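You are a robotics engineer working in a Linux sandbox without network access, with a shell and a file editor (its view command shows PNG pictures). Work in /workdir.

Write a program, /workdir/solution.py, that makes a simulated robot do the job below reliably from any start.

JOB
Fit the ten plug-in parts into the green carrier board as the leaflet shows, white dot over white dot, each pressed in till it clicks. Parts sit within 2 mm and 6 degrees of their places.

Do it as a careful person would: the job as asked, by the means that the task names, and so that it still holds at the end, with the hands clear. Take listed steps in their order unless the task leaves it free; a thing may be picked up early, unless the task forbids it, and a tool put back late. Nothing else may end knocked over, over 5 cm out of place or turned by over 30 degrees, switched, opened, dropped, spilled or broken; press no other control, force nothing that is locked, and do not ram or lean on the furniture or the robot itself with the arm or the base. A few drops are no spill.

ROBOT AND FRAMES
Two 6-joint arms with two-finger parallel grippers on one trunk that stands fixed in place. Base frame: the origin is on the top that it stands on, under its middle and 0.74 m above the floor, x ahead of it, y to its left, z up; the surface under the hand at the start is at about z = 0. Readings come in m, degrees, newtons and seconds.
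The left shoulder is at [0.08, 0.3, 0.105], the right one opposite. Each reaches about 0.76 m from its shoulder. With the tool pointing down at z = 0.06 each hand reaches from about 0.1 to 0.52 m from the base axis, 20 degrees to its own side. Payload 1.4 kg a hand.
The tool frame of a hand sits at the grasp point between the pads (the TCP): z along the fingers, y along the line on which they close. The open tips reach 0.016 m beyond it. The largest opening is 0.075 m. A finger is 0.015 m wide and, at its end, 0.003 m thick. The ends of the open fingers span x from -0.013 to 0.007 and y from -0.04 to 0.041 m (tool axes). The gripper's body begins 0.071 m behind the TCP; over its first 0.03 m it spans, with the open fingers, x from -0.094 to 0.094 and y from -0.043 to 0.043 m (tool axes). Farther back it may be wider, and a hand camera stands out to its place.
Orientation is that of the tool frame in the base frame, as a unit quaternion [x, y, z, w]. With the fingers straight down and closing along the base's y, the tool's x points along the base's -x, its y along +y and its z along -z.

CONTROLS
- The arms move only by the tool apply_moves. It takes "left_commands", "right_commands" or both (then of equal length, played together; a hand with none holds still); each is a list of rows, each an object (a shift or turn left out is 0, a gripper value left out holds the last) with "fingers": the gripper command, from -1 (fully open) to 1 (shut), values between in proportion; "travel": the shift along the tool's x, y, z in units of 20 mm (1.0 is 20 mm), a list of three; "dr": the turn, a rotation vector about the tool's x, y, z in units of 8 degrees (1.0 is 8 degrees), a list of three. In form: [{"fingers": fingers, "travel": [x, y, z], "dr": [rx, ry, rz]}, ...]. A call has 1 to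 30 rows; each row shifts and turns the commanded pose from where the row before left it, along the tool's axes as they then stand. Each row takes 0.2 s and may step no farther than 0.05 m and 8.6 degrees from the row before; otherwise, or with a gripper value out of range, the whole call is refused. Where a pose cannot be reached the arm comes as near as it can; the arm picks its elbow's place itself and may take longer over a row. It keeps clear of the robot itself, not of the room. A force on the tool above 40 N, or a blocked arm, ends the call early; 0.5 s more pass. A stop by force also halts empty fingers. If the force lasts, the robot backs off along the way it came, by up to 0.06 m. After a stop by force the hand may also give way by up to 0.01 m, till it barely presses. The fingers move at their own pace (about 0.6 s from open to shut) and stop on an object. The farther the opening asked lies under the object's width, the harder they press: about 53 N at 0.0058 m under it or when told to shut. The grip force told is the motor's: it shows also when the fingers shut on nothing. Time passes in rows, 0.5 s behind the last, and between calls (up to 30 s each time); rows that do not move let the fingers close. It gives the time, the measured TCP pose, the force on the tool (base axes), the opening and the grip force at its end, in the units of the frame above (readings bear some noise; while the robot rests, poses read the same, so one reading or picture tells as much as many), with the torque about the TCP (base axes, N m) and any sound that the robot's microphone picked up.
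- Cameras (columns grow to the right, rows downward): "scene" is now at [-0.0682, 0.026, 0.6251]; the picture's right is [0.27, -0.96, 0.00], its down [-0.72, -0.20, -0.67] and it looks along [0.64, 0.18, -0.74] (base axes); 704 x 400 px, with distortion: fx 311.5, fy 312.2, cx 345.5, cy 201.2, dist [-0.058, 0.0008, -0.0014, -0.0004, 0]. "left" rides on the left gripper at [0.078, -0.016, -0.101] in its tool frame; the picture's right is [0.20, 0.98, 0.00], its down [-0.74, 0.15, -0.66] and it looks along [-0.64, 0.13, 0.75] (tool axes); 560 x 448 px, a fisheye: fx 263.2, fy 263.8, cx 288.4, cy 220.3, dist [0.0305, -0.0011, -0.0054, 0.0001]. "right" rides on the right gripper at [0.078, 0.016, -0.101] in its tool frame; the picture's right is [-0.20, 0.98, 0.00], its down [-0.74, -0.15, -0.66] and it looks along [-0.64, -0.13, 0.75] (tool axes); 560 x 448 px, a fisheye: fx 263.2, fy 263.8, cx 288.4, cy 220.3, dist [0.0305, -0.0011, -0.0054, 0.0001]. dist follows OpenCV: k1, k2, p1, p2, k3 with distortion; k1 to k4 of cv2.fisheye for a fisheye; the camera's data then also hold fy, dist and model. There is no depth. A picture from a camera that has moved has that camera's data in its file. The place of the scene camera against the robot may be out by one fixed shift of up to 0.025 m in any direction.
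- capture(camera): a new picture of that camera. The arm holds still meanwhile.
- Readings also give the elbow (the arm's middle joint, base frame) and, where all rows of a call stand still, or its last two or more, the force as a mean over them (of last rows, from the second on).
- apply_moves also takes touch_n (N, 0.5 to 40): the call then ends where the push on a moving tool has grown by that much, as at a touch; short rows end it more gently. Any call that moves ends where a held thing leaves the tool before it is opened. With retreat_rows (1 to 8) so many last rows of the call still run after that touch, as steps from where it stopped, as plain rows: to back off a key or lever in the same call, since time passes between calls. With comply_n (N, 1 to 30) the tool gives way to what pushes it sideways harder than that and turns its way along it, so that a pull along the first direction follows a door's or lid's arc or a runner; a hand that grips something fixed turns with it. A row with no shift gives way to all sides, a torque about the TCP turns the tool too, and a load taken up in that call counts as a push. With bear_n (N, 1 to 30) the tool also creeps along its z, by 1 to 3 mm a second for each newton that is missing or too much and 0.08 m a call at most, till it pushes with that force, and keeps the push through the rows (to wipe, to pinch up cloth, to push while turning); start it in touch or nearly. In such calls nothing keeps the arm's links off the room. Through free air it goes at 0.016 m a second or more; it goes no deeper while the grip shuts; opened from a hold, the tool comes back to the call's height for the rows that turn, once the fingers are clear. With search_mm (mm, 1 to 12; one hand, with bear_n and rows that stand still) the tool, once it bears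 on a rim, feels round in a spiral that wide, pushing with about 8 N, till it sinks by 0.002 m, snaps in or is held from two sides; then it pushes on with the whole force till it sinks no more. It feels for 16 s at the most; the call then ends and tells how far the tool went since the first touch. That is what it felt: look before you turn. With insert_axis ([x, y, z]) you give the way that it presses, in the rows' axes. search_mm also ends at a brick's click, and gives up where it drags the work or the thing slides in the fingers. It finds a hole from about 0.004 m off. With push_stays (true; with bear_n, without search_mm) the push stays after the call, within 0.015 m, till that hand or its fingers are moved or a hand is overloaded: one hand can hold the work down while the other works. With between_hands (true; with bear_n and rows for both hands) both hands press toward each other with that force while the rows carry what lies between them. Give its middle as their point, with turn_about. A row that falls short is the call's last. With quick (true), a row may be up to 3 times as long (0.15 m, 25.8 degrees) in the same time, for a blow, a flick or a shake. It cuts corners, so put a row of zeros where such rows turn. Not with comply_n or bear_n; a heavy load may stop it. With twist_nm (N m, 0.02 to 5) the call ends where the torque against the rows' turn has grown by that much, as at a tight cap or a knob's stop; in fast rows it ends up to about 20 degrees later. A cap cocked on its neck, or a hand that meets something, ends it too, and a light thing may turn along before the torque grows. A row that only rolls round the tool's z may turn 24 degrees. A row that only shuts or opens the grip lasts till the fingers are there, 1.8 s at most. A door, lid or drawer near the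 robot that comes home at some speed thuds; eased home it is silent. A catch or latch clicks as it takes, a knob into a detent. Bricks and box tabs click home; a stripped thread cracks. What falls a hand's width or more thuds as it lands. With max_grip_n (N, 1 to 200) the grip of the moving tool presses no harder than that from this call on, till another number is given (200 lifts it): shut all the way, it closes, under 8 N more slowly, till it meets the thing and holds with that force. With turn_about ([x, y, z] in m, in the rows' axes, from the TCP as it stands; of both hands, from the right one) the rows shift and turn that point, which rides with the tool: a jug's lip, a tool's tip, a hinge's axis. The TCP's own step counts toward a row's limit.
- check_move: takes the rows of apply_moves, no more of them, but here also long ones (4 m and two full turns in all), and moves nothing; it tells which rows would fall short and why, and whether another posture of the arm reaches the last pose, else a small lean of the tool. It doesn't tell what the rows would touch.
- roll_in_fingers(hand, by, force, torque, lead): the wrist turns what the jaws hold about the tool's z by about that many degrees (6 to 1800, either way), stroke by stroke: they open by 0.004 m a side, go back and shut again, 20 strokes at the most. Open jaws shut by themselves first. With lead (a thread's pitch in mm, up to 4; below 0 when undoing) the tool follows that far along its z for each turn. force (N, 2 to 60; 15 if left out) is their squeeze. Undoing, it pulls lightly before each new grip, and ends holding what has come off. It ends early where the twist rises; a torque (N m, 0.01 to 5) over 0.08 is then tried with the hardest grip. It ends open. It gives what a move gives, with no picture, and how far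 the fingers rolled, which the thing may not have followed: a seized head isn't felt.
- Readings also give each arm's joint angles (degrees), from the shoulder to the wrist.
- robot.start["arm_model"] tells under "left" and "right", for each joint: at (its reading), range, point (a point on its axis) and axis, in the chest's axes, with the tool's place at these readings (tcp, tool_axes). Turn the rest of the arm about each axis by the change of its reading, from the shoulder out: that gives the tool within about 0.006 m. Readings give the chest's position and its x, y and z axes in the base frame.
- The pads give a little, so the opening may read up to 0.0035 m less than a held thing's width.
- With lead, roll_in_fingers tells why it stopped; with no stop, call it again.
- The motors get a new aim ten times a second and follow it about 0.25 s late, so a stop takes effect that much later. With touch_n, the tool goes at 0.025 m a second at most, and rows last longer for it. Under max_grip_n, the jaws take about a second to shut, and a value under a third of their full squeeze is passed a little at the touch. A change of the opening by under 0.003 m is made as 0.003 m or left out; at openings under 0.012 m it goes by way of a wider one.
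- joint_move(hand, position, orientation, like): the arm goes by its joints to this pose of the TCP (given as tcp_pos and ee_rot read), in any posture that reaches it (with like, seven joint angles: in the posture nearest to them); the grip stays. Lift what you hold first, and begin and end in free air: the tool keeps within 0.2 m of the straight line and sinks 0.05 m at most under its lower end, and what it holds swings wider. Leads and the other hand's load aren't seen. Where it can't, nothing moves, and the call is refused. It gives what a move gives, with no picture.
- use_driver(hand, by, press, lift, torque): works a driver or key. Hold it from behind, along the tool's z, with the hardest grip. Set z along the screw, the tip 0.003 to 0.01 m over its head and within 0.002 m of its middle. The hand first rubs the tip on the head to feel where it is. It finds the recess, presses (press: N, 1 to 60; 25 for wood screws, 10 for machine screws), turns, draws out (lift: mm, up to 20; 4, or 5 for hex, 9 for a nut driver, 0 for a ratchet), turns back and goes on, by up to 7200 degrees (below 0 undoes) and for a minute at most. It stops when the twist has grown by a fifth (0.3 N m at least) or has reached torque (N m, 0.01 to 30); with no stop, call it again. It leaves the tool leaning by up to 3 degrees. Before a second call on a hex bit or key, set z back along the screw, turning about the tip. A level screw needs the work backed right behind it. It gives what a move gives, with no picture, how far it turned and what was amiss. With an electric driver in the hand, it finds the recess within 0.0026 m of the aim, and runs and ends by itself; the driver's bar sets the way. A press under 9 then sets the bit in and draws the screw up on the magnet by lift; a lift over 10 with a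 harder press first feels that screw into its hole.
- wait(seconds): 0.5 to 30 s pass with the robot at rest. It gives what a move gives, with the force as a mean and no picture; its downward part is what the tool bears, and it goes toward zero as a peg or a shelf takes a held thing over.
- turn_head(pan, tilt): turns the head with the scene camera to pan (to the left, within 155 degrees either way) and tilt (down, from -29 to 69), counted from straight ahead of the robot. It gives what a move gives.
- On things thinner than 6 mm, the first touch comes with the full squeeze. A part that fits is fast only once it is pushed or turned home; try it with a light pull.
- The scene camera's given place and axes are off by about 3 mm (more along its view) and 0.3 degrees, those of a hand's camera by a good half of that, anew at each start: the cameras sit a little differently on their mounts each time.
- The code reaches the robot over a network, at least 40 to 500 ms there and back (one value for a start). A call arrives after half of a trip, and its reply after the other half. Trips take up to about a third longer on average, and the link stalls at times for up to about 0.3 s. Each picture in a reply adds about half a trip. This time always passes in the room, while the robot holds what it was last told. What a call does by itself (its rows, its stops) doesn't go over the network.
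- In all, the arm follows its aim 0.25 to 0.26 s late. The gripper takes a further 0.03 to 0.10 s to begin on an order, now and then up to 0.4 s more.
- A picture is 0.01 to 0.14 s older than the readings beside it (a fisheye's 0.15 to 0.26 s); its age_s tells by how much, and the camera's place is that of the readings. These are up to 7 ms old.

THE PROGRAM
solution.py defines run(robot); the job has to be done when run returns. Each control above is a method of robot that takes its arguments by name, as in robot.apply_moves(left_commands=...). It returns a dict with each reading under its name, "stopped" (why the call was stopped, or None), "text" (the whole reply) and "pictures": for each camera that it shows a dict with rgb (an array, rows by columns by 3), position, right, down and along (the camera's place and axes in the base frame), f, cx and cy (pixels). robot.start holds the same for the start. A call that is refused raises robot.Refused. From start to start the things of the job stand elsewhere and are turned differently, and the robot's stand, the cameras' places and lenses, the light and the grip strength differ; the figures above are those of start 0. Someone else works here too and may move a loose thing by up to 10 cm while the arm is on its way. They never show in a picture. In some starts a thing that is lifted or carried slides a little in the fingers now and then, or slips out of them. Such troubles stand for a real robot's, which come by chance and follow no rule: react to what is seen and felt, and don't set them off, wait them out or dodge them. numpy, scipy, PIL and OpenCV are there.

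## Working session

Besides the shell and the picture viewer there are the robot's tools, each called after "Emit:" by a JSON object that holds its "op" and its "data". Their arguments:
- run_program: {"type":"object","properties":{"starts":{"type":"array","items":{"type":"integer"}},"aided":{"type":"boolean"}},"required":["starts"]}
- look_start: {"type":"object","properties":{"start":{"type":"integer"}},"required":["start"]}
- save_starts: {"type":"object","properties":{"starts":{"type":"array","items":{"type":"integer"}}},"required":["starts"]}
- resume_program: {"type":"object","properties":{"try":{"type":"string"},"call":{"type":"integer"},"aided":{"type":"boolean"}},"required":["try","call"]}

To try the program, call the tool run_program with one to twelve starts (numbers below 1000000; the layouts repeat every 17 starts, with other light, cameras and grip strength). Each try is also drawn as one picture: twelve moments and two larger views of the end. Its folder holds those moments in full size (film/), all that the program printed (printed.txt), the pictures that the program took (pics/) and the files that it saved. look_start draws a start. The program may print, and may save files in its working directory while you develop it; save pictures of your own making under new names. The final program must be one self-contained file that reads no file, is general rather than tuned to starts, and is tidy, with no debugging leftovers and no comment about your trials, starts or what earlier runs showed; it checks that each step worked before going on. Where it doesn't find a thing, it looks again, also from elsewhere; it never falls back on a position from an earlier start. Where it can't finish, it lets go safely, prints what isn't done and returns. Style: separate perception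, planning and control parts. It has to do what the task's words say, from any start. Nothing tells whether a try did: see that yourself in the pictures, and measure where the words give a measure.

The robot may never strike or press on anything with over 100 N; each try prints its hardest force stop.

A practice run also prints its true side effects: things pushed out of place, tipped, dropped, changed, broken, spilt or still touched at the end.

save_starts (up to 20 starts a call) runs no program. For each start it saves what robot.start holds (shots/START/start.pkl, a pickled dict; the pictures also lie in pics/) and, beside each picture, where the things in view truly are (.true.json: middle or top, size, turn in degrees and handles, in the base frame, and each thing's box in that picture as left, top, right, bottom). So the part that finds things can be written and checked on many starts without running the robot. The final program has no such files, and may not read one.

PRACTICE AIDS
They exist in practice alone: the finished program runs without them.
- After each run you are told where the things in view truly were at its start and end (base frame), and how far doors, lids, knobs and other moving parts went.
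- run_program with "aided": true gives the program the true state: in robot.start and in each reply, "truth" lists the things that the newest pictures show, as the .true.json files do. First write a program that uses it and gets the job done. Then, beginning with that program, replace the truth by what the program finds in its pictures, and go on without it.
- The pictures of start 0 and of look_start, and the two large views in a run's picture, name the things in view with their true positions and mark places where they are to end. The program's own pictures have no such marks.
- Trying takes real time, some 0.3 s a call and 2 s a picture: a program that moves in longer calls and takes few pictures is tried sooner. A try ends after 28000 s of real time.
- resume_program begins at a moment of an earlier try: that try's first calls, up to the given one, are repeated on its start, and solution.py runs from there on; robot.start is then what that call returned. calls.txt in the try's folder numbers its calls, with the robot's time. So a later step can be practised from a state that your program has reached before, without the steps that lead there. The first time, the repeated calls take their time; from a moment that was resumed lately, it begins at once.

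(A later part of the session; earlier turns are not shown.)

```bash
cd /workdir; cat src/f_control.py; cat src/e_z_plans.py
```

```text
# =============================================================================
# CONTROL: moving one arm
# =============================================================================

JOINT_LAG = rad([0.25, 0.7, 0.4, 0.6, 0.55, 0.45])   # how far friction keeps a moving joint behind its aim
JOINT_SAG = rad([0.03, 0, 0.2, 0, 0, 0])
SWING, SHOULDER, ELBOW, ROLL = 0, 1, 2, 5
ROW_SHIFT, ROW_TURN = 0.02, rad(8)                   # the units of a row
LONGEST_CALL = 30
TRUSTED_ROWS = 24                                    # over more rows than this, the commanded pose strays


class Setback(Exception):
    """A step hasn't worked out. The job goes on from what is seen afterwards."""


def rows_through(poses):
    twists = twist_between(np.array(poses[:-1]), np.array(poses[1:]))
    return [{"travel": (twist[:3] / ROW_SHIFT).tolist(), "dr": (twist[3:] / ROW_TURN).tolist()} for twist in twists]


def steps_between(a, b, pace):
    distance, angle = gap_between(a, b)
    count = max(1, int(np.ceil(max(distance / pace, angle / rad(7.5)))))
    return [blend(a, b, i / count) for i in range(1, count + 1)]


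class Hand:
    """Moves one arm. It keeps track of the commanded pose, since rows are steps from there."""

    def __init__(self, robot, name):
        self.robot, self.name, self.arm = robot, name, Arm(name)
        self.clicked = self.calibrated = self.blind = self.parked = False
        self.take(robot.start)
        self.aim, self.aim_known, self.rows_played = self.arm.read_pose(self.joints), False, 0

    def listen(self, reply):
        """Notes whether a plug has clicked home or has popped out again."""
        for sound in re.findall("snap|click|pop", " ".join(re.findall("heard:.*", reply["text"]))):
            self.clicked = sound != "pop"
        return reply

    def take(self, reply):
        """Takes in a reply's readings; the TCP's place refines the rounded joint angles."""
        self.reply, self.opening = self.listen(reply), reply[f"{self.name}_width"]
        q = np.delete(rad(reply[f"{self.name}_joint angles"]), 2)
        place = place_of(self.arm.read_pose(q))
        slopes = (place_of(self.arm.read_pose(q + 1e-5 * np.eye(6))) - place).T / 1e-5
        self.joints = q + slopes.T @ np.linalg.solve(slopes @ slopes.T + 0.02 * np.eye(3), reply[f"{self.name}_tcp_pos"] - place)

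    @property
    def pose(self):
        return self.arm.true_pose(self.joints)

    def view(self):
        data = self.listen(self.robot.capture(camera=self.name))["pictures"][self.name]
        view = hand_view(data, self.arm, self.joints, self.opening)
        keep(self, view)  # DEBUG
        return view

    def call(self, rows, **options):
        """Plays rows; it is a setback if they don't all run."""
        try:
            self.take(self.robot.apply_moves(**{f"{self.name}_commands": rows}, **options))
        except self.robot.Refused as refusal:
            self.aim_known = False
            raise Setback(refusal) from None
        self.parked, self.rows_played = False, self.rows_played + len(rows)
        trouble = self.reply["stopped"] or ("out of reach" in self.reply["text"] and "a pose is out of reach")
        if trouble or "bear_n" in options:
            self.aim, self.aim_known = self.arm.read_pose(self.joints), False
        said(self, rows, options)  # DEBUG
        if trouble:
            raise Setback(trouble)

    def sync(self):
        """Sets the commanded pose to where the tool is. That ends a push, and the straying that many rows bring."""
        self.aim = self.arm.read_pose(within_limits(self.joints - JOINT_SAG, rad(0.5)))
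        with suppress(self.robot.Refused):
            self.take(self.robot.joint_move(hand=self.name, position=place_of(self.aim).tolist(),
                                            orientation=Rotation.from_matrix(self.aim[:3, :3]).as_quat().tolist()))
            self.aim_known, self.rows_played = True, 0
        if not self.aim_known: note("   SYNC REFUSED")  # DEBUG
        said(self, [], {"sync": 1} if self.reply[self.name + "_gripper_force"] > 5 else {})  # DEBUG

    def _aims(self, path):
        """Commanded poses for a path of joint angles, each joint leading by what friction will take off."""
        aims, last = [self.aim], self.joints
        for q in path:
            moving = np.abs(q - last) > rad(0.12)
            lead = np.where(moving, np.sign(q - last), 0) * JOINT_LAG
            aims += steps_between(aims[-1], self.arm.read_pose(within_limits(q + lead - JOINT_SAG, rad(0.1))), 0.035)
            last = np.where(moving, q, last)
        return aims + aims[-1:]

    def _play(self, aims, opening=None):
        for first in range(0, len(aims) - 1, LONGEST_CALL):
            rows = rows_through(aims[first:first + LONGEST_CALL + 1])
            if opening is not None:
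                rows[0]["fingers"] = 1 - 2 * opening / FULL_OPENING
            self.aim = aims[first + len(rows)]
            self.call(rows)

    def follow(self, path, opening=None):
        self._play(self._aims(path), opening)
        went(self, path)  # DEBUG
        if self.rows_played > TRUSTED_ROWS and len(path) > 6:
            self.sync()

    def can_follow(self, path):
        """Asks the robot whether it would get all the way."""
        aims = self._aims(path)
        early = np.linspace(0, max(len(aims) - LONGEST_CALL // 2, 0), LONGEST_CALL // 2).round().astype(int)
        rows = rows_through([aims[i] for i in np.union1d(early, range(early[-1], len(aims)))])
        text = self.robot.check_move(**{f"{self.name}_commands": rows})["text"]
        if "fall short" in text: note("   check:", text[:300])  # DEBUG
        return "fall short" not in text

    def line(self, start, goal):
        path = self.arm.joints_for(np.array(steps_between(start, goal, 0.012)))
        if np.isnan(path).any():
            raise Setback("a pose is out of reach")
        return path

    def glide(self, goal):
        """Takes the tool straight to a true pose."""
        self.follow(self.line(self.pose, goal))

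    def settle(self, goal, tolerance, tries=4):
        """Glides to a pose, and again while friction keeps the tool off it. Tells how far off it is."""
        for _ in range(tries):
            self.glide(goal)
            distance, angle = gap_between(goal, self.pose)
            if distance < tolerance and angle < 12 * tolerance:
                break
        return distance

    # ---- the last millimetres: each joint is moved by itself, while friction holds the others still

    def _turn_joints(self, turns):
        aim = self.arm.read_pose(self.joints - JOINT_SAG + turns)
        self._play([self.aim, *steps_between(self.aim, aim, 0.004)])

    def _turns_to(self, goal, point):
        """The joints' turns that take a point of the tool to its place at a goal, and how fast each moves it."""
        now = carry(self.pose, point)
        rates = (carry(self.arm.true_pose(self.joints + 1e-5 * np.eye(6)), [point])[:, 0] - now).T / 1e-5
        turns, roll = np.zeros(6), self.arm.side * twist_between(self.pose, goal)[5]
        turns[ROLL] = roll * (abs(roll) > rad(0.5))
        turns[:3] = np.linalg.solve(rates[:, :3], carry(goal, point) - now - rates @ turns)
        return turns, rates

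    def poise(self, goal, point, height):
        """Brings a point of the tool to where the shoulder alone will lower it by some height onto its goal."""
        urge, last = np.zeros(6), np.zeros(6)
        for _ in range(8):
            turns, rates = self._turns_to(goal, point)
            turns[SHOULDER] += height / rates[Z, SHOULDER]
            sideways = norm(rates - np.outer(rates[:, SHOULDER] / rates[Z, SHOULDER], rates[Z]), axis=0)
            wrong = np.abs(turns) * sideways > 0.0004
            wrong[SHOULDER], wrong[ROLL] = abs(turns[SHOULDER] * rates[Z, SHOULDER]) > 0.6 * height, turns[ROLL] != 0
            poised(self, turns * sideways, turns[SHOULDER] * rates[Z, SHOULDER], wrong)  # DEBUG
            if not wrong.any():
                return
            way = np.sign(turns) * wrong
            urge, last = np.where(way == last, urge + 0.25, 0.55), way
            self._turn_joints(wrong * turns + way * urge * JOINT_LAG)

    def lower(self, goal, point, beyond):
        """Turns the shoulder alone, as if to take a point of the tool some way beyond its goal."""
        turns, rates = self._turns_to(goal, point)
        self._turn_joints(np.eye(6)[SHOULDER] * (turns - beyond / rates[Z, SHOULDER] + JOINT_LAG))

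    # ---- simple acts

    def rise(self, height):
        """Takes the tool up, leaning it outward if need be."""
        top = self.pose[Z, 3]
        self.follow([lifted(self.arm, self.joints, z) for z in span(top, top + height, 0.012)[1:]])

    def set_opening(self, opening):
        self.call([{"fingers": 1 - 2 * min(opening / FULL_OPENING, 1)}])

    def close(self):
        """Shuts the fingers, and gives them more time if they don't press yet."""
        for _ in range(2):
            self.set_opening(0)
            if self.reply[f"{self.name}_gripper_force"] > 15:
                break

    def bear(self, force, rows):
        """Pushes straight down with a force."""
        self.call([{}] * rows, bear_n=force, insert_axis=(-self.pose[Z, :3]).tolist())


class Grip:
    """A part in a hand, with its pose in the tool's frame."""

    def __init__(self, hand, part, held):
        self.hand, self.part, self.held, self.width = hand, part, held, hand.opening
        self.imprint, self.set_down = None, False

    @property
    def pose(self):
        return self.hand.pose @ self.held

    @property
    def holds(self):
        return self.hand.opening > self.width - 0.005

    def tool_for(self, pose):
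        return pose @ inv(self.held)

    def _slide(self, plane):
        """Moves the part along the camera's line of sight, till it meets a plane that is given in the tool's frame."""
        self.held = along_sight(self.held, place_of(self.hand.arm.mount), plane)

    def check(self, view, others):
        """Makes sure that the part is between the fingers, and finds it anew unless it plainly hasn't moved."""
        if self.holds and self.imprint and self.imprint.matches(view):
            in_hand(self, None)  # DEBUG
            return
        fit = fit_held(view, self.part.model, self.hand.pose, self.held, others) if self.holds else NO_FIT
        in_hand(self, fit)  # DEBUG
        if fit.pose is None:
            raise Setback("the part isn't seen between the fingers")
        before, self.held = place_of(self.held), fit.pose
        if self.imprint:   # what slides does so along the fingers
            self._slide(spin(Y, np.pi / 2, before))
        self.imprint = Imprint(view, self.part.model, self.pose)

    def rests_on(self, plane):
        """Corrects the part's distance from the camera, as it stands on a plane that is given in the tool's frame."""
        self._slide(plane)
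        return place_of(inv(plane) @ self.held)
# =============================================================================
# PLANNING: holds, regrasps and routes
# =============================================================================

Hold = namedtuple("Hold", "tool width plugs cost")   # the tool's pose in the part's frame; fit to plug it in?
Step = namedtuple("Step", "hand number hold variant grasp target final")

FINGER_ROOM = 0.008               # by how much the jaws open beyond a part's width, at the least
PITCH_RANGE = rad([-35.5, 48.5])  # beyond it the gripper would come too near the table
PITCH_SLACK = rad(25)             # by how much a hold may be off its planned pitch
TURNING_PITCH = rad(38.5)
HALF_TIP = 0.0066


def holds_along(closing, approach, tip, width, plugs, cost):
    """A hold with the camera on either side."""
    return [Hold(frame(np.array([np.cross(y, approach), y, approach]).T, tip - TIP * approach), width * MM, plugs, cost)
            for y in (closing, -closing)]


@lru_cache(None)
def holds_of(kind):
    """The ways to take a part: from above as it stands, and from its sides, to move it or to turn it over."""
    model, axes, holds = part_model(kind), np.eye(3), []
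    for angle, width, height, plugs in TOP_GRIPS[kind]:
        closing = spin(Z, rad(angle))[:3, X]
        for lean in rad([0, -18, 18]):
            tip = UP * (height * MM + HALF_TIP * abs(np.sin(lean)))
            approach = np.sin(lean) * np.cross(closing, UP) - np.cos(lean) * UP
            holds += holds_along(closing, approach, tip, width, plugs and not lean, 2 * abs(lean) + 0.3 * (not plugs))
    for axis, width, middle in SIDE_GRIPS[kind]:
        faces = [sign * axes[other] for other in range(3) if other != axis for sign in (1, -1)]
        for up, lean in itertools.product(faces, [0, -rad(18), rad(18), -TURNING_PITCH, TURNING_PITCH]):
            if up[Z] > 0 and abs(lean) < TURNING_PITCH:
                continue
            approach = np.sin(lean) * np.cross(axes[axis], up) - np.cos(lean) * up
            tip = np.multiply(middle, MM) + 0.004 * approach
            for face in (face for face in faces if -face @ approach > 0.5):
                floor = min(face @ model.low, face @ model.high) + HALF_TIP * norm(np.cross(face, approach))
                tip += face * max(0, floor + 0.002 - face @ tip)
            holds += holds_along(axes[axis], approach, tip, width, False, 3.5 * lean ** 2)
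    return holds


def excess_pitch(tool):
    return pitch_of(tool) - np.clip(pitch_of(tool), *PITCH_RANGE)


def eased(tool):
    """Tool poses with their pitch brought into its range, about the fingertips."""
    return tool @ spin(Y, excess_pitch(tool), (0, 0, TIP)) @ shift(0, 0, -TIP)


def shortfall(value, wanted):
    return np.maximum(1 - value / wanted, 0)


def canted(tool, width, side):
    """A tool pose that leans sideways as far as a part of this width allows, with its fingertips off the table."""
    angle, finger = side * np.arcsin(min(0.005 / width, 0.22)), width / 2 + FINGER_ROOM
    lowest = carry(tool, (0, 0, TIP))[Z] - HALF_TIP * abs(tool[Z, X])
    tool = tool @ spin(X, angle, (0, 0, TIP)) @ shift(0, 0, -TIP)
    wanted = finger * abs(tool[Z, Y]) + 0.001
    return raised(tool, finger * np.sin(abs(angle)) if lowest > 0.006 else wanted - lowest if side else max(wanted - lowest, 0))


def strain(tools):
    """What it costs that tool poses don't close level or don't come from above; infinite if they are too far from that."""
    cant, excess = np.abs(tools[..., Z, Y]), np.abs(excess_pitch(tools)) / PITCH_SLACK
    return np.where((cant < 0.5) & (excess < 1), 12 * excess ** 2 + 6 * np.maximum(cant - 0.25, 0), np.inf)


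def hold_costs(room, hold, tools, spare=0.0):
    """How awkward each of some tool poses is; infinite where it can't be had with room to spare."""
    costs, strains = np.full(len(tools), np.inf), strain(tools)
    able = np.flatnonzero(np.isfinite(strains))
    tools = eased(tools[able])
    joints, above = room.arm.joints_for(tools), room.arm.joints_for(withdrawn(tools, APPROACH))
    margin = np.minimum(limit_margin(joints), limit_margin(above) + rad(2))
    reached = margin > rad(2.5) + 12 * spare
    if reached.any():
        things, robot, table = room.clearance(joints[reached], hold.width + FINGER_ROOM)
        if not spare:
            robot = np.minimum(robot, room.clearance(above[reached], hold.width + FINGER_ROOM).robot + 0.003)
        reach = norm(place_of(tools[reached])[:, :2] - room.arm.foot[:2], axis=1)
        cost = (hold.cost + shortfall(margin[reached], rad(15)) + 3 * shortfall(things, 0.02) ** 2
                + 7 * shortfall(robot, 0.04) ** 2 + 10 * np.maximum(np.abs(reach - 0.3) - 0.1, 0))
        clear = (np.minimum(things, robot) > 0.002 + spare) & (table > -0.001)
        costs[able[reached]] = np.where(clear, cost, np.inf)
    return costs + strains


def opening_for(room, step):
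    """How wide the jaws open for a grasp: the more room they have, the wider."""
    for spare in (0.012, 0.006, 0):
        opening = min(step.hold.width + FINGER_ROOM + spare, FULL_OPENING)
        free = room.clearance(room.arm.joints_for(step.grasp)[None], opening)
        if free.things[0] > 0.004 and free.robot[0] > 0.02 and free.table[0] > -0.001:
            break
    return opening


def free_spots(world, part):
    """Places on the table between the arms' feet that have room for a part."""
    grid = itertools.product(np.arange(0.12, 0.45, 0.04), np.arange(-0.32, 0.33, 0.04), [0.004])
    spots = np.array([(*part.middle[:2], 0.004)] + list(grid))
    free = distance_to_blocks(spots, world.blocks(part) + ROBOT_BLOCKS)
    spots = spots[free > norm(part.model.high[:2]) + 0.018]
    return spots[spread_out(spots, 24)]


def ways_to_rest(part):
    """How a part may be set down on its way: upright, about as it lies, or on any side if it is upside down."""
    faces, up = resting_faces(part.kind), part.pose[Z, :3]
    if part.kind in PLUGS:
        return [face for face in faces if face[Z, Z] > 0.9 or up[Z] < -0.7 or face[Z, :3] @ up > 0.55]
    return faces[:5 if up[Z] < -0.7 else 1] + [on_table(part.model, part.pose)] * int(up[Z] < 0.99)


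def rests_of(faces, spots):
    return np.array([spin(Z, yaw, (*spot[:2], 0)) @ face for face in faces for spot in spots for yaw in rad(np.arange(0, 360, 30))])


def nearest_rest(world, room, part, hold, tool):
    """Where a hand best sets down a part that it holds, without turning it over."""
    pose = tool @ inv(hold.tool)
    rests = rests_of([on_table(part.model, pose)], free_spots(world, part))
    tools = rests @ hold.tool
    effort = norm(twist_between(tool, tools) * (2, 2, 2, 0.3, 0.3, 0.3), axis=1)
    return rests[(hold_costs(room, hold, tools, 0.008) + effort).argmin()]


class Journey:
    """The best way for a part into its socket: at once, or set down and taken anew on the way."""

    REGRASP_COST = 2.5

    def __init__(self, world, part, place, rooms):
        self.world, self.part, self.rooms = world, part, rooms
        self.options = [(name, number, hold) for name in rooms for number, hold in enumerate(holds_of(part.kind))]
        self.seats = world.seat(place) @ spin(Z, np.linspace(0, 2 * np.pi, SYMMETRY[part.kind], endpoint=False))
        self.plugging = self._costs(self.seats)
        self.plugging[[not hold.plugs for _, _, hold in self.options]] = np.inf

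    def _costs(self, poses, spare=0.0):
        return np.array([hold_costs(self.rooms[name], hold, poses @ hold.tool, spare) for name, _, hold in self.options])

    @cached_property
    def _detours(self):
        """For each option: the cost of going on by way of the table, and where to set the part down."""
        part = self.part
        rests = rests_of(ways_to_rest(part), free_spots(self.world, part))
        costs = self._costs(rests, spare=0.008) + 0.5 * norm(place_of(rests) - part.middle, axis=1)
        to_go = self.plugging.min(1)
        for _ in range(4):
            onward = costs + (costs + to_go[:, None]).min(0) + self.REGRASP_COST
            to_go = np.minimum(to_go, onward.min(1))
        return onward.min(1), rests[onward.argmin(1)]

    def _taking(self, name, number, hold):
        """For taking the part where it is: the cost, the best of some variants, and the tool's pose.

        In a tight place the tool may lean sideways, go off the middle, and take a solid part with its very tips."""
        part, tool = self.part, self.part.pose @ hold.tool
        if np.isinf(strain(tool)):
            return np.inf, 0, tool
        outline, across = carry(part.pose, part.model.outline), unit(np.cross(tool[:3, Y], UP))
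        depths = [0] + [0.3 * np.ptp(outline[:, Z]) if part.kind in PLUGS else 0.003] * int(not part.stands or (part.kind in PLUGS and not hold.plugs))
        slide = across * min(np.ptp(outline @ across) / 4, 0.007) * (hold.width > 0.016 and part.kind != "buzzer")
        variants = list(itertools.product(depths, (0, -1, 1), (0, -1, 1)[:3 if slide.any() else 1]))
        tools = np.array([shift(*way * slide) @ canted(eased(tool) @ shift(0, 0, -depth), hold.width, side)
                          for depth, side, way in variants])
        costs = hold_costs(self.rooms[name], hold, tools) + strain(tool) + 1.5 * part.failed_holds[name, number]
        costs += [np.inf if (name, number, index) in part.bad_grasps else 2 * (depth > 0) + 3 * abs(side) + 1.5 * abs(way)
                  for index, (depth, side, way) in enumerate(variants)]
        return costs.min(), costs.argmin(), tools[costs.argmin()]

    def next_step(self, favour=None):
        """The hold to take now and where it leads, or None. A favoured step is kept if it is nearly as good."""
        taking, variants, grasps = zip(*(self._taking(*option) for option in self.options))
        taking = np.array(taking) - [0.3 * (favour is not None and favour[:2] == option[:2]) for option in self.options]
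        direct = np.where(np.equal(variants, 0) & self.part.stands, self.plugging.min(1), np.inf)
        if (taking + direct).min() < self.REGRASP_COST + 1:
            detour, rests = np.full(len(direct), np.inf), None
        else:
            detour, rests = self._detours
        total = taking + np.minimum(direct, detour)
        best = total.argmin()
        self.cost = total[best]  # DEBUG
        if not np.isfinite(total[best]):
            return None
        final = direct[best] <= detour[best]
        target = self.seats[self.plugging[best].argmin()] if final else rests[best]
        return Step(*self.options[best], variants[best], grasps[best], target, final)


def spread_out(points, count):
    """The indices of some points that lie far apart, beginning with the first."""
    chosen, distance = [], np.full(len(points), np.inf)
    for _ in range(min(count, len(points))):
        chosen.append(distance.argmax())
        distance = np.minimum(distance, norm(points - points[chosen[-1]], axis=1))
    return chosen


def lifted(arm, joints, height):
    """Joint angles with the tool at least so high; it leans outward where the wrist can't keep it as it is."""
    tool = arm.true_pose(joints)
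    rise = max(height - tool[Z, 3], 0)
    higher = arm.joints_for(withdrawn(tool, rise))
    if limit_margin(higher) < rad(-5):
        higher = joints - (0, rise / max(norm(place_of(tool)[:2] - arm.foot[:2]), 0.15), 0, 0, 0, 0)
    return within_limits(higher, min(rad(2), max(limit_margin(joints), 0)))


def lookout(arm, grasp):
    """Joint angles above a grasp, high enough for the camera to look down on the part."""
    hover = withdrawn(grasp, APPROACH)
    joints = within_limits(arm.joints_for(hover), rad(0.5))
    lack = 0.11 - (hover @ arm.mount)[Z, 3]
    return lifted(arm, joints, hover[Z, 3] + lack) if lack > 0 else joints


def route(room, start, goal, opening, load=np.zeros((0, 3)), margin=0.016):
    """Joint angles that lead low and clear from one posture to another, or None."""
    arm, best, best_slack = room.arm, None, 0.004 - margin
    base = max(arm.true_pose(np.array([start, goal]))[:, Z, 3])
    for rise, reach in itertools.product((0, 0.015, 0.035, 0.06), (None, 0.34, 0.26, 0.19)):
        height = min(base, 0.12) + rise
        ends = [lifted(arm, q, height) for q in (start, goal)]
        ways = [arm.posture(q[0], reach, height, q[5]) for q in (start, goal)] if reach else []
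        stops = [start, ends[0], *ways, ends[1], goal]
        path = np.vstack([start] + [span(a, b, rad(4))[1:] for a, b in zip(stops, stops[1:]) if norm(a - b) > 1e-3])
        free = room.clearance(path, opening, load)
        free = np.minimum(np.minimum(free.things, free.robot), free.table - 0.012)
        way = np.r_[0, np.cumsum(norm(np.diff(place_of(arm.true_pose(path)), axis=0), axis=1))]
        wanted = np.minimum(np.minimum(free[0] + 0.25 * way, free[-1] + 0.25 * (way[-1] - way)) - 0.002, margin)
        slack = (free - wanted).min()
        if slack >= 0:
            return path[1:]
        if slack > best_slack and free[1:-1].min(initial=FAR) > 0.003:
            best, best_slack = path[1:], slack
    return best


def viewpoints(room, target, distance, margin):
    """Joint angles at which a hand's camera has a point well in view from about some distance, the best first."""
    arm = room.arm
    ways = itertools.product(rad(np.arange(0, 360, 20)), rad([-35, -18, 0, 20, 38]), rad([8, 22]), (1, 1.25, 1.5, 1.8, 2.1))
    tools, costs = [], []
    for yaw, pitch, ahead, factor in ways:
        tool = tool_at(target, yaw, pitch)
        tools.append(tool @ shift(*(factor * distance * np.array([np.sin(ahead), 0, -np.cos(ahead)]) - place_of(arm.mount))))
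        costs.append(factor + 0.5 * abs(pitch) + 0.3 * (abs(pitch + ahead) < rad(15)))    # the lamps glare from straight above
    joints, costs = arm.joints_for(np.array(tools)), np.array(costs)
    joints, costs = (values[limit_margin(joints) > rad(4)] for values in (joints, costs))
    if not len(joints):
        return joints, costs
    free = room.clearance(joints, FULL_OPENING)
    order = [i for i in costs.argsort() if min(free.things[i], free.robot[i], free.table[i] - 0.025) > margin]
    return joints[order], costs[order]


class SocketSearch:
    """Where to aim a plug next, going by the spots at which it has stayed on the socket's rim."""

    STEP, CAPTURE = 0.0002, 0.0008

    def __init__(self):
        self.grid = np.moveaxis(np.mgrid[-15:16, -15:16], 0, -1) * self.STEP
        self.chance = (1 + (norm(self.grid, axis=-1) / self.CAPTURE) ** 2) ** -2
        self.aim, self.drifts = np.zeros(2), [np.zeros(2)]

    def missed(self, spot, drift):
        """Notes where the plug stood, and how far the arm had taken it off its aim."""
        self.chance *= 1 - 0.8 * np.exp(-(norm(self.grid - spot, axis=-1) / self.CAPTURE) ** 4)
        self.drifts.append(np.clip(drift, -0.002, 0.002))
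        self.aim = self.grid.reshape(-1, 2)[blur(self.chance, 0.0006 / self.STEP).argmax()] - np.mean(self.drifts, 0)
```

```bash
cd /workdir; cat dev/debug.py; cat dev/land.py; cat dev/sum.sh dev/brief.sh dev/sub.py
```

```text
# ---------------- development only
import os, pickle, time as _time, traceback
np.set_printoptions(precision=3, suppress=True, linewidth=200)
_SC = np.r_[[1000] * 3, [57.296] * 3]
_NAMES = {'motor driver module':'driver','regulator module':'regulator','processor module':'processor','motion sensor module':'sensor','radio module':'radio','power relay':'relay','fuse cartridge':'fuse','round buzzer':'buzzer'}
class _D: most = 1100; n = 0; t = 0; log = []; truth = []; t0 = _time.time(); moves = []; wait = 0
class _Proxy:
    def __init__(s, r): s.r = r; s.start = r.start; s.Refused = r.Refused
    def __getattr__(s, name):
        def f(**kw):
            t = _time.time()
            if _D.n > _D.most: raise SystemError('too many calls')
            try: out = getattr(s.r, name)(**kw)
            finally: _D.n += 1; _D.wait += _time.time() - t
            _D.t = out.get('time', _D.t); _D.last = out
            if out.get('truth'): _D.truth = out['truth']
            return out
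        return f
def _f(x):
    if isinstance(x, list): return str(x)
    if isinstance(x, np.ndarray):
        if x.shape == (4, 4): return f"{(x[:3,3]*1000).round(1)} y{deg(heading(x)):.1f}"
        if x.shape == (6,) and np.abs(x).max() < 0.2: return str((x * _SC).round(1))
        if x.shape == (3,): return str((x * 1000).round(1))
        return str(x.round(2))
    if isinstance(x, (float, np.floating)): return f"{x:.2f}"
    return str(x)
_LOG = open('log.txt', 'w')
def note(*a): print(f"[{_D.n} {_D.t:.0f}s]", *map(_f, a), file=_LOG, flush=True)
def keep(hand, view):
    d = {k: v for k, v in _D.last['pictures'][hand.name].items() if k != 'rgb'}
    _D.log.append(dict(n=_D.n, h=hand.name, data=d, camera=view.camera, tool=hand.pose, joints=hand.joints.copy(), opening=hand.opening, mount=hand.arm.mount.copy(), truth=_D.truth, seated=set(_D.job.world.seated), wboard=_D.job.world.board, tag='view'))
def said(hand, rows, options):
    r = hand.reply
    extra = [l for l in r['text'].split('\n') if not l.startswith(('left_', 'right_', 'time', 'chest', 'head', 'left joints', 'right joints', 'truth', 'stops so far'))]
    if options or r['stopped'] or any(extra): note('   call', hand.name, len(rows), {k: v for k, v in options.items() if k != 'insert_axis'}, place_of(hand.pose), 'F', r[hand.name + '_wrist_force'], 'w', r[hand.name + '_width'] * 1000, ' | '.join(extra)[:400])
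def went(hand, path): _D.moves.append(dict(n=_D.n, h=hand.name, path=np.array(path), end=hand.joints.copy(), aim=hand.arm.read_joints(hand.aim), known=hand.aim_known))
def _true(kind, at):
    c = [t for t in _D.truth if _NAMES.get(t['name']) == kind]
    return min(c, key=lambda t: norm(np.subtract(t['centre'], at)), default=None)
def _vs(kind, pose):
    m = carry(pose, part_model(kind).middle); t = _true(kind, m)
    if t is None: return ''
    per = 360 / SYMMETRY[kind] if t['tilt'] < 45 else 360
    yaw = deg(heading(pose)) if pose[2, 2] > 0.7 else deg(np.arctan2(pose[0, 2], -pose[1, 2]))
    return f"| vs truth {((m - t['centre']) * 1000).round(0)} yaw {(yaw - t['yaw'] + per / 2) % per - per / 2:.0f} tilt {deg(np.arccos(np.clip(pose[2,2],-1,1))):.0f}/{t['tilt']}"
def listed(job, view):
    if not view.picture.fisheye: note('scene', [(p.kind[:4] + '?' * max(2 - p.certainty, 0), (p.middle[:2] * 1000).round().tolist()) for p in job.world.loose])
def identified(job, blob, best, exactly):
    if best.kind is None: return note('   blob unexplained', blob.middle)
    if exactly or blob.view.picture.fisheye:
        note('   seen' + ' exactly' * exactly, best.kind, best.score, best.pose, 'whole' * bool(blob.whole), [(s.kind[:3], round(float(s.score), 3), round(deg(heading(s.pose)))) for s in blob.results] if exactly else '', _vs(best.kind, best.pose))
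    if exactly: _D.log[-1].update(tag='look', kind=best.kind, pose=best.pose, score=best.score)
def planned(job, part, step):
    if step is None:
        _D.log.append(dict(n=_D.n, h='plan', board=job.world.board, leaflet=job.world.leaflet, seated=set(job.world.seated), loose=[(p.kind, p.pose, p.certainty, p is part, set(p.bad_grasps)) for p in job.world.loose], arms={n: (h.arm.joint_errors, h.arm.tool_error, h.arm.mount, h.arm.base_error) for n, h in job.hands.items()}))
        return note('   no plan')
    note('   plan', step.hand, f'{step.number}.{step.variant}', 'w', step.hold.width * 1000, 'pitch', round(deg(pitch_of(step.grasp))), 'cant', round(deg(step.grasp[2, 1])), 'final' if step.final else _f(step.target) + f' up {step.target[2,:3].round()}')
def grasped(job, hand, part, step, off): note('   grasped w', hand.opening * 1000, 'N', hand.reply[hand.name + '_gripper_force'], 'off', off)
def in_hand(grip, fit):
    hand, part = grip.hand, grip.part
    if fit is None:
        _D.held = f"same {grip.imprint.last}"
        if not any(f.name == 'look_at_socket' for f in traceback.extract_stack()): note('   in hand', _D.held, _vs(part.kind, grip.pose))
        return _D.log[-1].update(tag='held', kind=part.kind, pose=grip.pose, score=grip.imprint.last[0])
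    if grip.imprint: note('   MOVED?', getattr(grip.imprint, 'last', None), getattr(fit_held, 'all', None))
    if fit.pose is None:
        _D.log[-1].update(tag='lost', kind=part.kind, pose=grip.pose, score=0)
        return note('   in hand: none, w', hand.opening * 1000, _vs(part.kind, grip.pose))
    _D.held = f"p {fit.agreement:.2f} {(place_of(fit.pose) - place_of(grip.held)).round(4) * 1000}"
    if not any(f.name == 'look_at_socket' for f in traceback.extract_stack()): note('   in hand', _D.held, _vs(part.kind, hand.pose @ fit.pose))
    _D.log[-1].update(tag='held', kind=part.kind, pose=hand.pose @ fit.pose, score=fit.agreement)
def at_socket(job, grip, board, seat):
    note('   socket b', board.agreement, twist_between(job.world.board, board.pose)[:3], _D.held, 'OFF', (twist_between(seat, grip.pose) * _SC).round(1).tolist())
    _D.log[-1].update(tag='socket', board=board.pose, seat=seat)
def poised(hand, lateral, dz, wrong): _D.poise.append((lateral[[0, 2]] * 1000).round(1).tolist() + [round(dz * 1000)])
_D.poise = []
def landed(job, hand, seat, held, aimed):
    note('   LANDED aimed', aimed * 1000, 'by readings', twist_between(seat, hand.pose @ held), 'F', hand.reply[hand.name + '_wrist_force'], len(_D.poise), _D.poise[0], _D.poise[-1]); _D.poise = []
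def run(robot):
    _D.truth = robot.start.get('truth', [])
    _D.job = Job(_Proxy(robot))
    try: _D.job.run()
    except SystemError as e: print('CUT', e)
    finally:
        pickle.dump(dict(log=_D.log, moves=_D.moves), open('log.pkl', 'wb'))
        _LOG.close(); text = open('log.txt').read()
        print({k: text.count(k) for k in ('SETBACK', 'left the tool', ' miss ', '40 N', 'DROPPED', 'FAILED') if k in text})
        print('real', round(_time.time() - _D.t0), 'waiting', round(_D.wait), 'cpu', round(_time.process_time()), 'MB', __import__('resource').getrusage(0).ru_maxrss // 1024, 'calls', _D.n, 'sim', _D.t)

def strayed(job, views, kind, pose):
    note('   STRAY', len(views), 'views', kind, pose, '' if pose is None else _vs(kind, pose))
    _D.log.append(dict(n=_D.n, h='stray', kind=kind, pose=pose, board=job.world.board, seated=set(job.world.seated), cameras=[v.camera for v in views]))

def told(e): return e if isinstance(e, Setback) else 'FAILED ' + ''.join(traceback.format_exception(e))
class suppress(suppress):
    def __exit__(s, t, e, tb):
        if isinstance(e, Exception) and not isinstance(e, (Setback, SystemError)): note(told(e))
        return super().__exit__(t, e, tb)
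# per grasp: first landing OFF, and OFF after the click
import re,sys,glob
for run in sys.argv[1:]:
  for f in sorted(glob.glob(f'/workdir/runs/{run}*/log.txt')):
    print(f.split('/')[-2]); state=None
    for l in open(f):
        l=re.sub(' +',' ',l)
        if '=====' in l: head=l.split('===== ')[1].strip(); 
        if ' plan ' in l and 'no plan' not in l: plan=' '.join(l.split(' plan ')[1].split()[:2])
        if 'seen exactly' in l: vs=l.split('vs truth')[-1].split('yaw')[0] if 'vs truth' in l else ''
        if 'grasped' in l: state=dict(n=l.split()[0][1:],offs=[],k=0,snap=False,fin=None,b=None); 
        if state is None: continue
        if 'LANDED' in l: state['k']+=1; state['want']=True
        if 'snap' in l: state['snap']=True
        if 'socket b' in l:
            o=eval(l.split('OFF')[1])
            if state['b'] is None: state['b']=l.split('socket b')[1].split(']')[0]+']'
            if state['snap']: state['fin']=o
            elif state.get('want'): state['offs'].append(o[:3]); state['want']=False
        if state['fin'] or 'SETBACK' in l:
            if state['k']: print(f"{state['n']:>5} {head:32} {plan:8} {vs:16} b{state['b']:24} n={state['k']} first {state['offs'][:1]} fin {state['fin']}")
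            state=None
#!/bin/bash
# notable events of a run
for d in /workdir/runs/$1*; do echo "== $(basename $d): $(tail -3 $d/printed.txt | tr '\n' ' ' | cut -c1-150)"; grep -h "SETBACK\|trouble\|no plan\|bad hold\|Traceback\|Error\|CUT\|REFUSED\|pop\|thud\|stopped\|wide\|in hand: none\|out of reach" $d/log.txt | sed -E "s/ +/ /g; s/ F \[[^]]*\]//" | cut -c1-${W:-150} | head -${N:-12}; done
#!/bin/bash
# compact view of a run's log
grep -v "sync': 1\|   mount\|calibrate [0-9]" /workdir/runs/$1*/log.txt | sed -E "s/ +/ /g; s/ F \[[^]]*\]//; s/call (left|right) [0-9]+ //; s/\[\('[a-z]{3}'.*\)\] //" | cut -c1-${W:-170}
def sub(f,a,b):
    f='/workdir/src/'+f; s=open(f).read(); assert s.count(a)==1,(f,s.count(a),a); open(f,'w').write(s.replace(a,b))
def between(f,a,b,new):
    f='/workdir/src/'+f; s=open(f).read(); i=s.index(a); j=s.index(b,i) if b else len(s); open(f,'w').write(s[:i]+new+s[j:])
```

```bash
cd /workdir; ls runs | tail -80 | tr '\n' ' '; echo; W=200 dev/brief.sh 037_start130 | sed -n '/===== 1/,$p' | head -70
```

```text
007_start6 008_start6 009_start6 010_start6 011_start6 012_start6 013_start6 014_start6 015_start6 016_start6 017_start23 018_start23 019_start6 020_start6 021_start6 022_start6 023_start20 024_start13 024_start20 024_start8 025_start0 025_start13 025_start2 025_start5 025_start7 025_start8 026_start0 026_start2 027_start0 027_start1 027_start2 027_start3 027_start4 027_start8 028_start10 028_start11 028_start12 028_start14 028_start15 028_start16 028_start6 028_start9 029_start0 029_start11 030_start0 031_start10 031_start11 031_start12 031_start14 031_start15 031_start16 031_start6 031_start9 032_start13 032_start15 032_start2 032_start4 032_start7 032_start8 033_start0 033_start1 033_start10 033_start11 033_start3 033_start5 033_start6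 033_start9 034_start28 034_start45 034_start62 034_start79 035_start28 035_start45 036_start45 037_start113 037_start130 037_start147 037_start45 037_start62 037_start96 
[60 148s] ===== 1 driver [361.4 -66.3 10.4]
[60 148s] plan right 0.0 w 15.20 pitch 0 cant 0 [120. -80. 0.] y120.0 up [0. 0. 1.]
[82 212s] calibrated right [ 0.79 1.01 -0.01 0.07 2.62 0.08] [ 76.2 17. -99.7]
[87 223s] seen exactly driver 0.87 [358.3 -69.7 0. ] y148.5 whole | vs truth [-1. 0. -1.] yaw -1 tilt 0/0
[87 223s] plan right 0.0 w 15.20 pitch 0 cant 0 [120. -80. 0.] y120.0 up [0. 0. 1.]
[94 232s] grasped w 14.00 N 52.30 off [-0.3 0.9 -0.9 -0.1 -0.1 -0.1]
[96 234s] in hand p 0.81 [-0.3 0.1 -0.1] | vs truth [-1. 0. 0.] yaw -0 tilt 0/0
[99 241s] in hand same (0.9, 0, 0) | vs truth [-2. 2. 1.] yaw 0 tilt 0/0
[104 247s] ===== 1 driver [120. -80. 10.4]
[104 247s] plan left 1.0 w 15.20 pitch 0 cant 0 final
[113 273s] seen exactly driver 0.77 [117. -82.4 -0. ] y119.4 whole | vs truth [-4. 1. -1.] yaw -1 tilt 0/0
[113 273s] seen fuse -9.05 [ 134.1 -165.2 0. ] y75.0 whole | vs truth [-266. -507. 5.] yaw 109 tilt 0/90
[113 273s] plan left 1.0 w 15.20 pitch 0 cant 0 final
[120 282s] grasped w 14.00 N 52.60 off [-0.3 -1.2 1.4 0.1 0.1 0.1]
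[122 284s] in hand p 0.67 [0.2 0.3 0.1] | vs truth [-4. 1. 0.] yaw -1 tilt 0/1
[128 296s] socket b 0.92 [ 0.4 0.4 -0.4] same (0.81, 0, 0) OFF [0.9, -0.7, 20.0, -0.3, -0.0, -0.2]
[135 305s] LANDED aimed [0. 0.] by readings [ 0.3 -1.3 3.9 -1.5 0.9 -0.3] 6 [-0.2, 1.2, -1] [0.1, 0.4, -1]
[136 306s] {'bear_n': 12} [309.9 115.9 52.9] w 14.00 
[137 306s] socket b 0.92 [ 0.7 1.7 -1.4] same (0.84, 0, 0) OFF [-0.3, -1.9, 4.1, -1.7, 0.8, -0.2]
[138 310s] {'bear_n': 20} [309.4 115.9 52.3] w 14.00 
[139 312s] {'bear_n': 30} [309.2 117.4 48.9] w 14.00 
[140 313s] miss [-0.1 -2.9 0. ] drift [-0.3 -1.9 0. ]
[143 316s] socket b 0.92 [ 0.9 1.5 -0.6] same (0.79, 0, 0) OFF [-1.4, -0.1, 15.3, -0.4, 0.1, 0.0]
[149 323s] LANDED aimed [0.16 0.95] by readings [-0.8 1.3 0.8 -1.6 1.1 -0.1] 5 [0.1, -0.1, -3] [0.1, -0.3, -1]
[150 325s] {'bear_n': 12} [314.1 115.8 46.9] w 14.00 
[151 325s] socket b 0.92 [ 0.9 1. -1.3] same (0.75, 0, 1) OFF [-0.4, 2.0, -0.1, -1.4, 0.8, -0.1]
[152 328s] {'bear_n': 20} [314.1 116.1 46.6] w 14.00 
[153 331s] {'bear_n': 30} [312.1 116.9 44.6] w 14.00 
[154 332s] miss [ 0.5 -1.4 0. ] drift [-0.6 1. 0. ]
[157 334s] socket b 0.92 [ 0.2 1.8 -0.4] same (0.78, 0, 0) OFF [0.3, -1.5, 15.9, -0.5, 0.0, -0.4]
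[167 346s] LANDED aimed [0.29 0.29] by readings [ 1.4 1.6 11. -0.5 0.4 -0.2] 8 [0.4, 0.4, -2] [-0.0, 0.1, -2]
[168 348s] {'bear_n': 12} [317.4 116.2 52.8] w 14.00 
[169 348s] socket b 0.92 [ 0.2 1.8 -1.3] same (0.78, 0, 1) OFF [1.2, 1.6, 11.6, -0.6, 0.3, -0.1]
[170 349s] miss [0.4 4.9 0. ] drift [0.9 1.3 0. ]
[173 352s] socket b 0.92 [ 0.6 1.2 -0.3] same (0.79, 0, 0) OFF [-1.0, 0.3, 16.2, -0.5, -0.1, 0.3]
[181 362s] LANDED aimed [-0. -0.1] by readings [-0.3 0.1 3.5 -1.1 0.8 -0.1] 7 [1.4, -0.9, -2] [0.2, -0.1, 0]
[182 364s] {'bear_n': 12} [312.6 116.3 50.9] w 14.00 
[183 364s] socket b 0.92 [ 0.6 1.4 -1.3] same (0.77, 0, 0) OFF [-0.3, 0.2, 4.0, -1.1, 0.7, -0.0]
[184 367s] {'bear_n': 20} [312. 116.1 50.6] w 14.00 
[185 369s] {'bear_n': 30} [311.1 117.5 47.5] w 14.00 
[186 370s] miss [-0.1 -0.9 0. ] drift [-0.3 0.3 0. ]
[189 373s] socket b 0.92 [ 1.4 0.8 -0.5] same (0.74, 0, 1) OFF [-0.7, -0.2, 16.7, -0.4, -0.2, 0.0]
[196 382s] LANDED aimed [0.07 0.06] by readings [-1. 0.4 4.5 -1.1 0.8 -0.1] 6 [1.4, 1.1, -1] [0.3, 0.0, -1]
[197 384s] {'bear_n': 12} [313.5 116.4 49.8] w 14.00 
[198 384s] socket b 0.92 [ 0.8 1.3 -1.1] same (0.72, 0, 1) OFF [-0.3, 0.0, 4.7, -1.1, 0.7, -0.1]
[199 387s] {'bear_n': 20} [313.1 116.1 49.1] w 14.00 
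[200 389s] {'bear_n': 30} [311.6 117.4 47.4] w 14.00 
[201 391s] miss [-0.2 -0.7 0. ] drift [-0.4 -0. 0. ]
[204 393s] socket b 0.92 [ 0.5 1.3 -0.4] same (0.75, 0, 1) OFF [-1.7, -0.5, 15.2, -0.6, -0.0, 0.1]
[208 399s] LANDED aimed [0.12 0.29] by readings [ 0.9 0.8 3. -1.2 0.3 0. ] 3 [0.6, 0.4, -3] [-0.3, -0.1, -2]
[209 401s] {'bear_n': 12} [315.2 116.1 46.7] w 14.00 
[210 401s] socket b 0.92 [ 0.8 1.5 -1.2] same (0.74, 1, 1) OFF [0.4, 0.8, 2.8, -1.1, 0.2, 0.2]
[211 404s] {'bear_n': 20} [314.7 115.7 46.3] w 14.00 
[212 406s] {'bear_n': 30} [312.9 116.7 44.2] w 14.00 
[213 407s] miss [ 0.8 -0.9 0. ] drift [0.3 0.6 0. ]
[216 410s] socket b 0.92 [-0.2 1.1 -0.4] same (0.73, 0, 1) OFF [0.1, -0.3, 16.7, -0.5, -0.0, -0.1]
[226 421s] LANDED aimed [0.06 0.23] by readings [ 0.8 2.1 11.1 -0.5 0.5 -0.1] 8 [0.6, 0.8, -2] [0.3, 0.6, -2]
[227 423s] {'bear_n': 12} [317.3 116.7 52.4] w 14.00 
[228 423s] socket b 0.92 [ 0.9 1.3 -1.3] same (0.72, 1, 1) OFF [-0.1, 1.8, 11.6, -0.6, 0.5, 0.1]
[229 425s] miss [-0.9 5.1 0. ] drift [-0.2 1.5 0. ]
[229 425s] trouble: the part doesn't go in
[234 434s] in hand same (0.73, 0, 1) | vs truth [ 2. 2. -2.] yaw 0 tilt 1/10
[239 440s] SETBACK the part doesn't go in
[239 440s] ===== 1 driver [320. 320. 10.6]
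[239 440s] plan left 6.0 w 15.00 pitch 0 cant 0 final
[244 449s] seen driver 0.87 [154.3 355.5 -0. ] y135.0 whole | vs truth [ 0. 0. -1.] yaw 4 tilt 0/0
[244 449s] seen exactly driver 0.89 [317.4 317.9 -0. ] y-90.6 whole | vs truth [ 0. -0. -1.] yaw 0 tilt 0/0
[244 449s] plan left 6.0 w 15.00 pitch 0 cant 0 final
[249 455s] grasped w 14.00 N 51.70 off [-0.6 -0.9 0.2 -0. 0. 0.2]
[251 457s] in hand p 0.73 [-0.1 -0.1 -0. ] | vs truth [-0. 1. -0.] yaw 1 tilt 0/0
```

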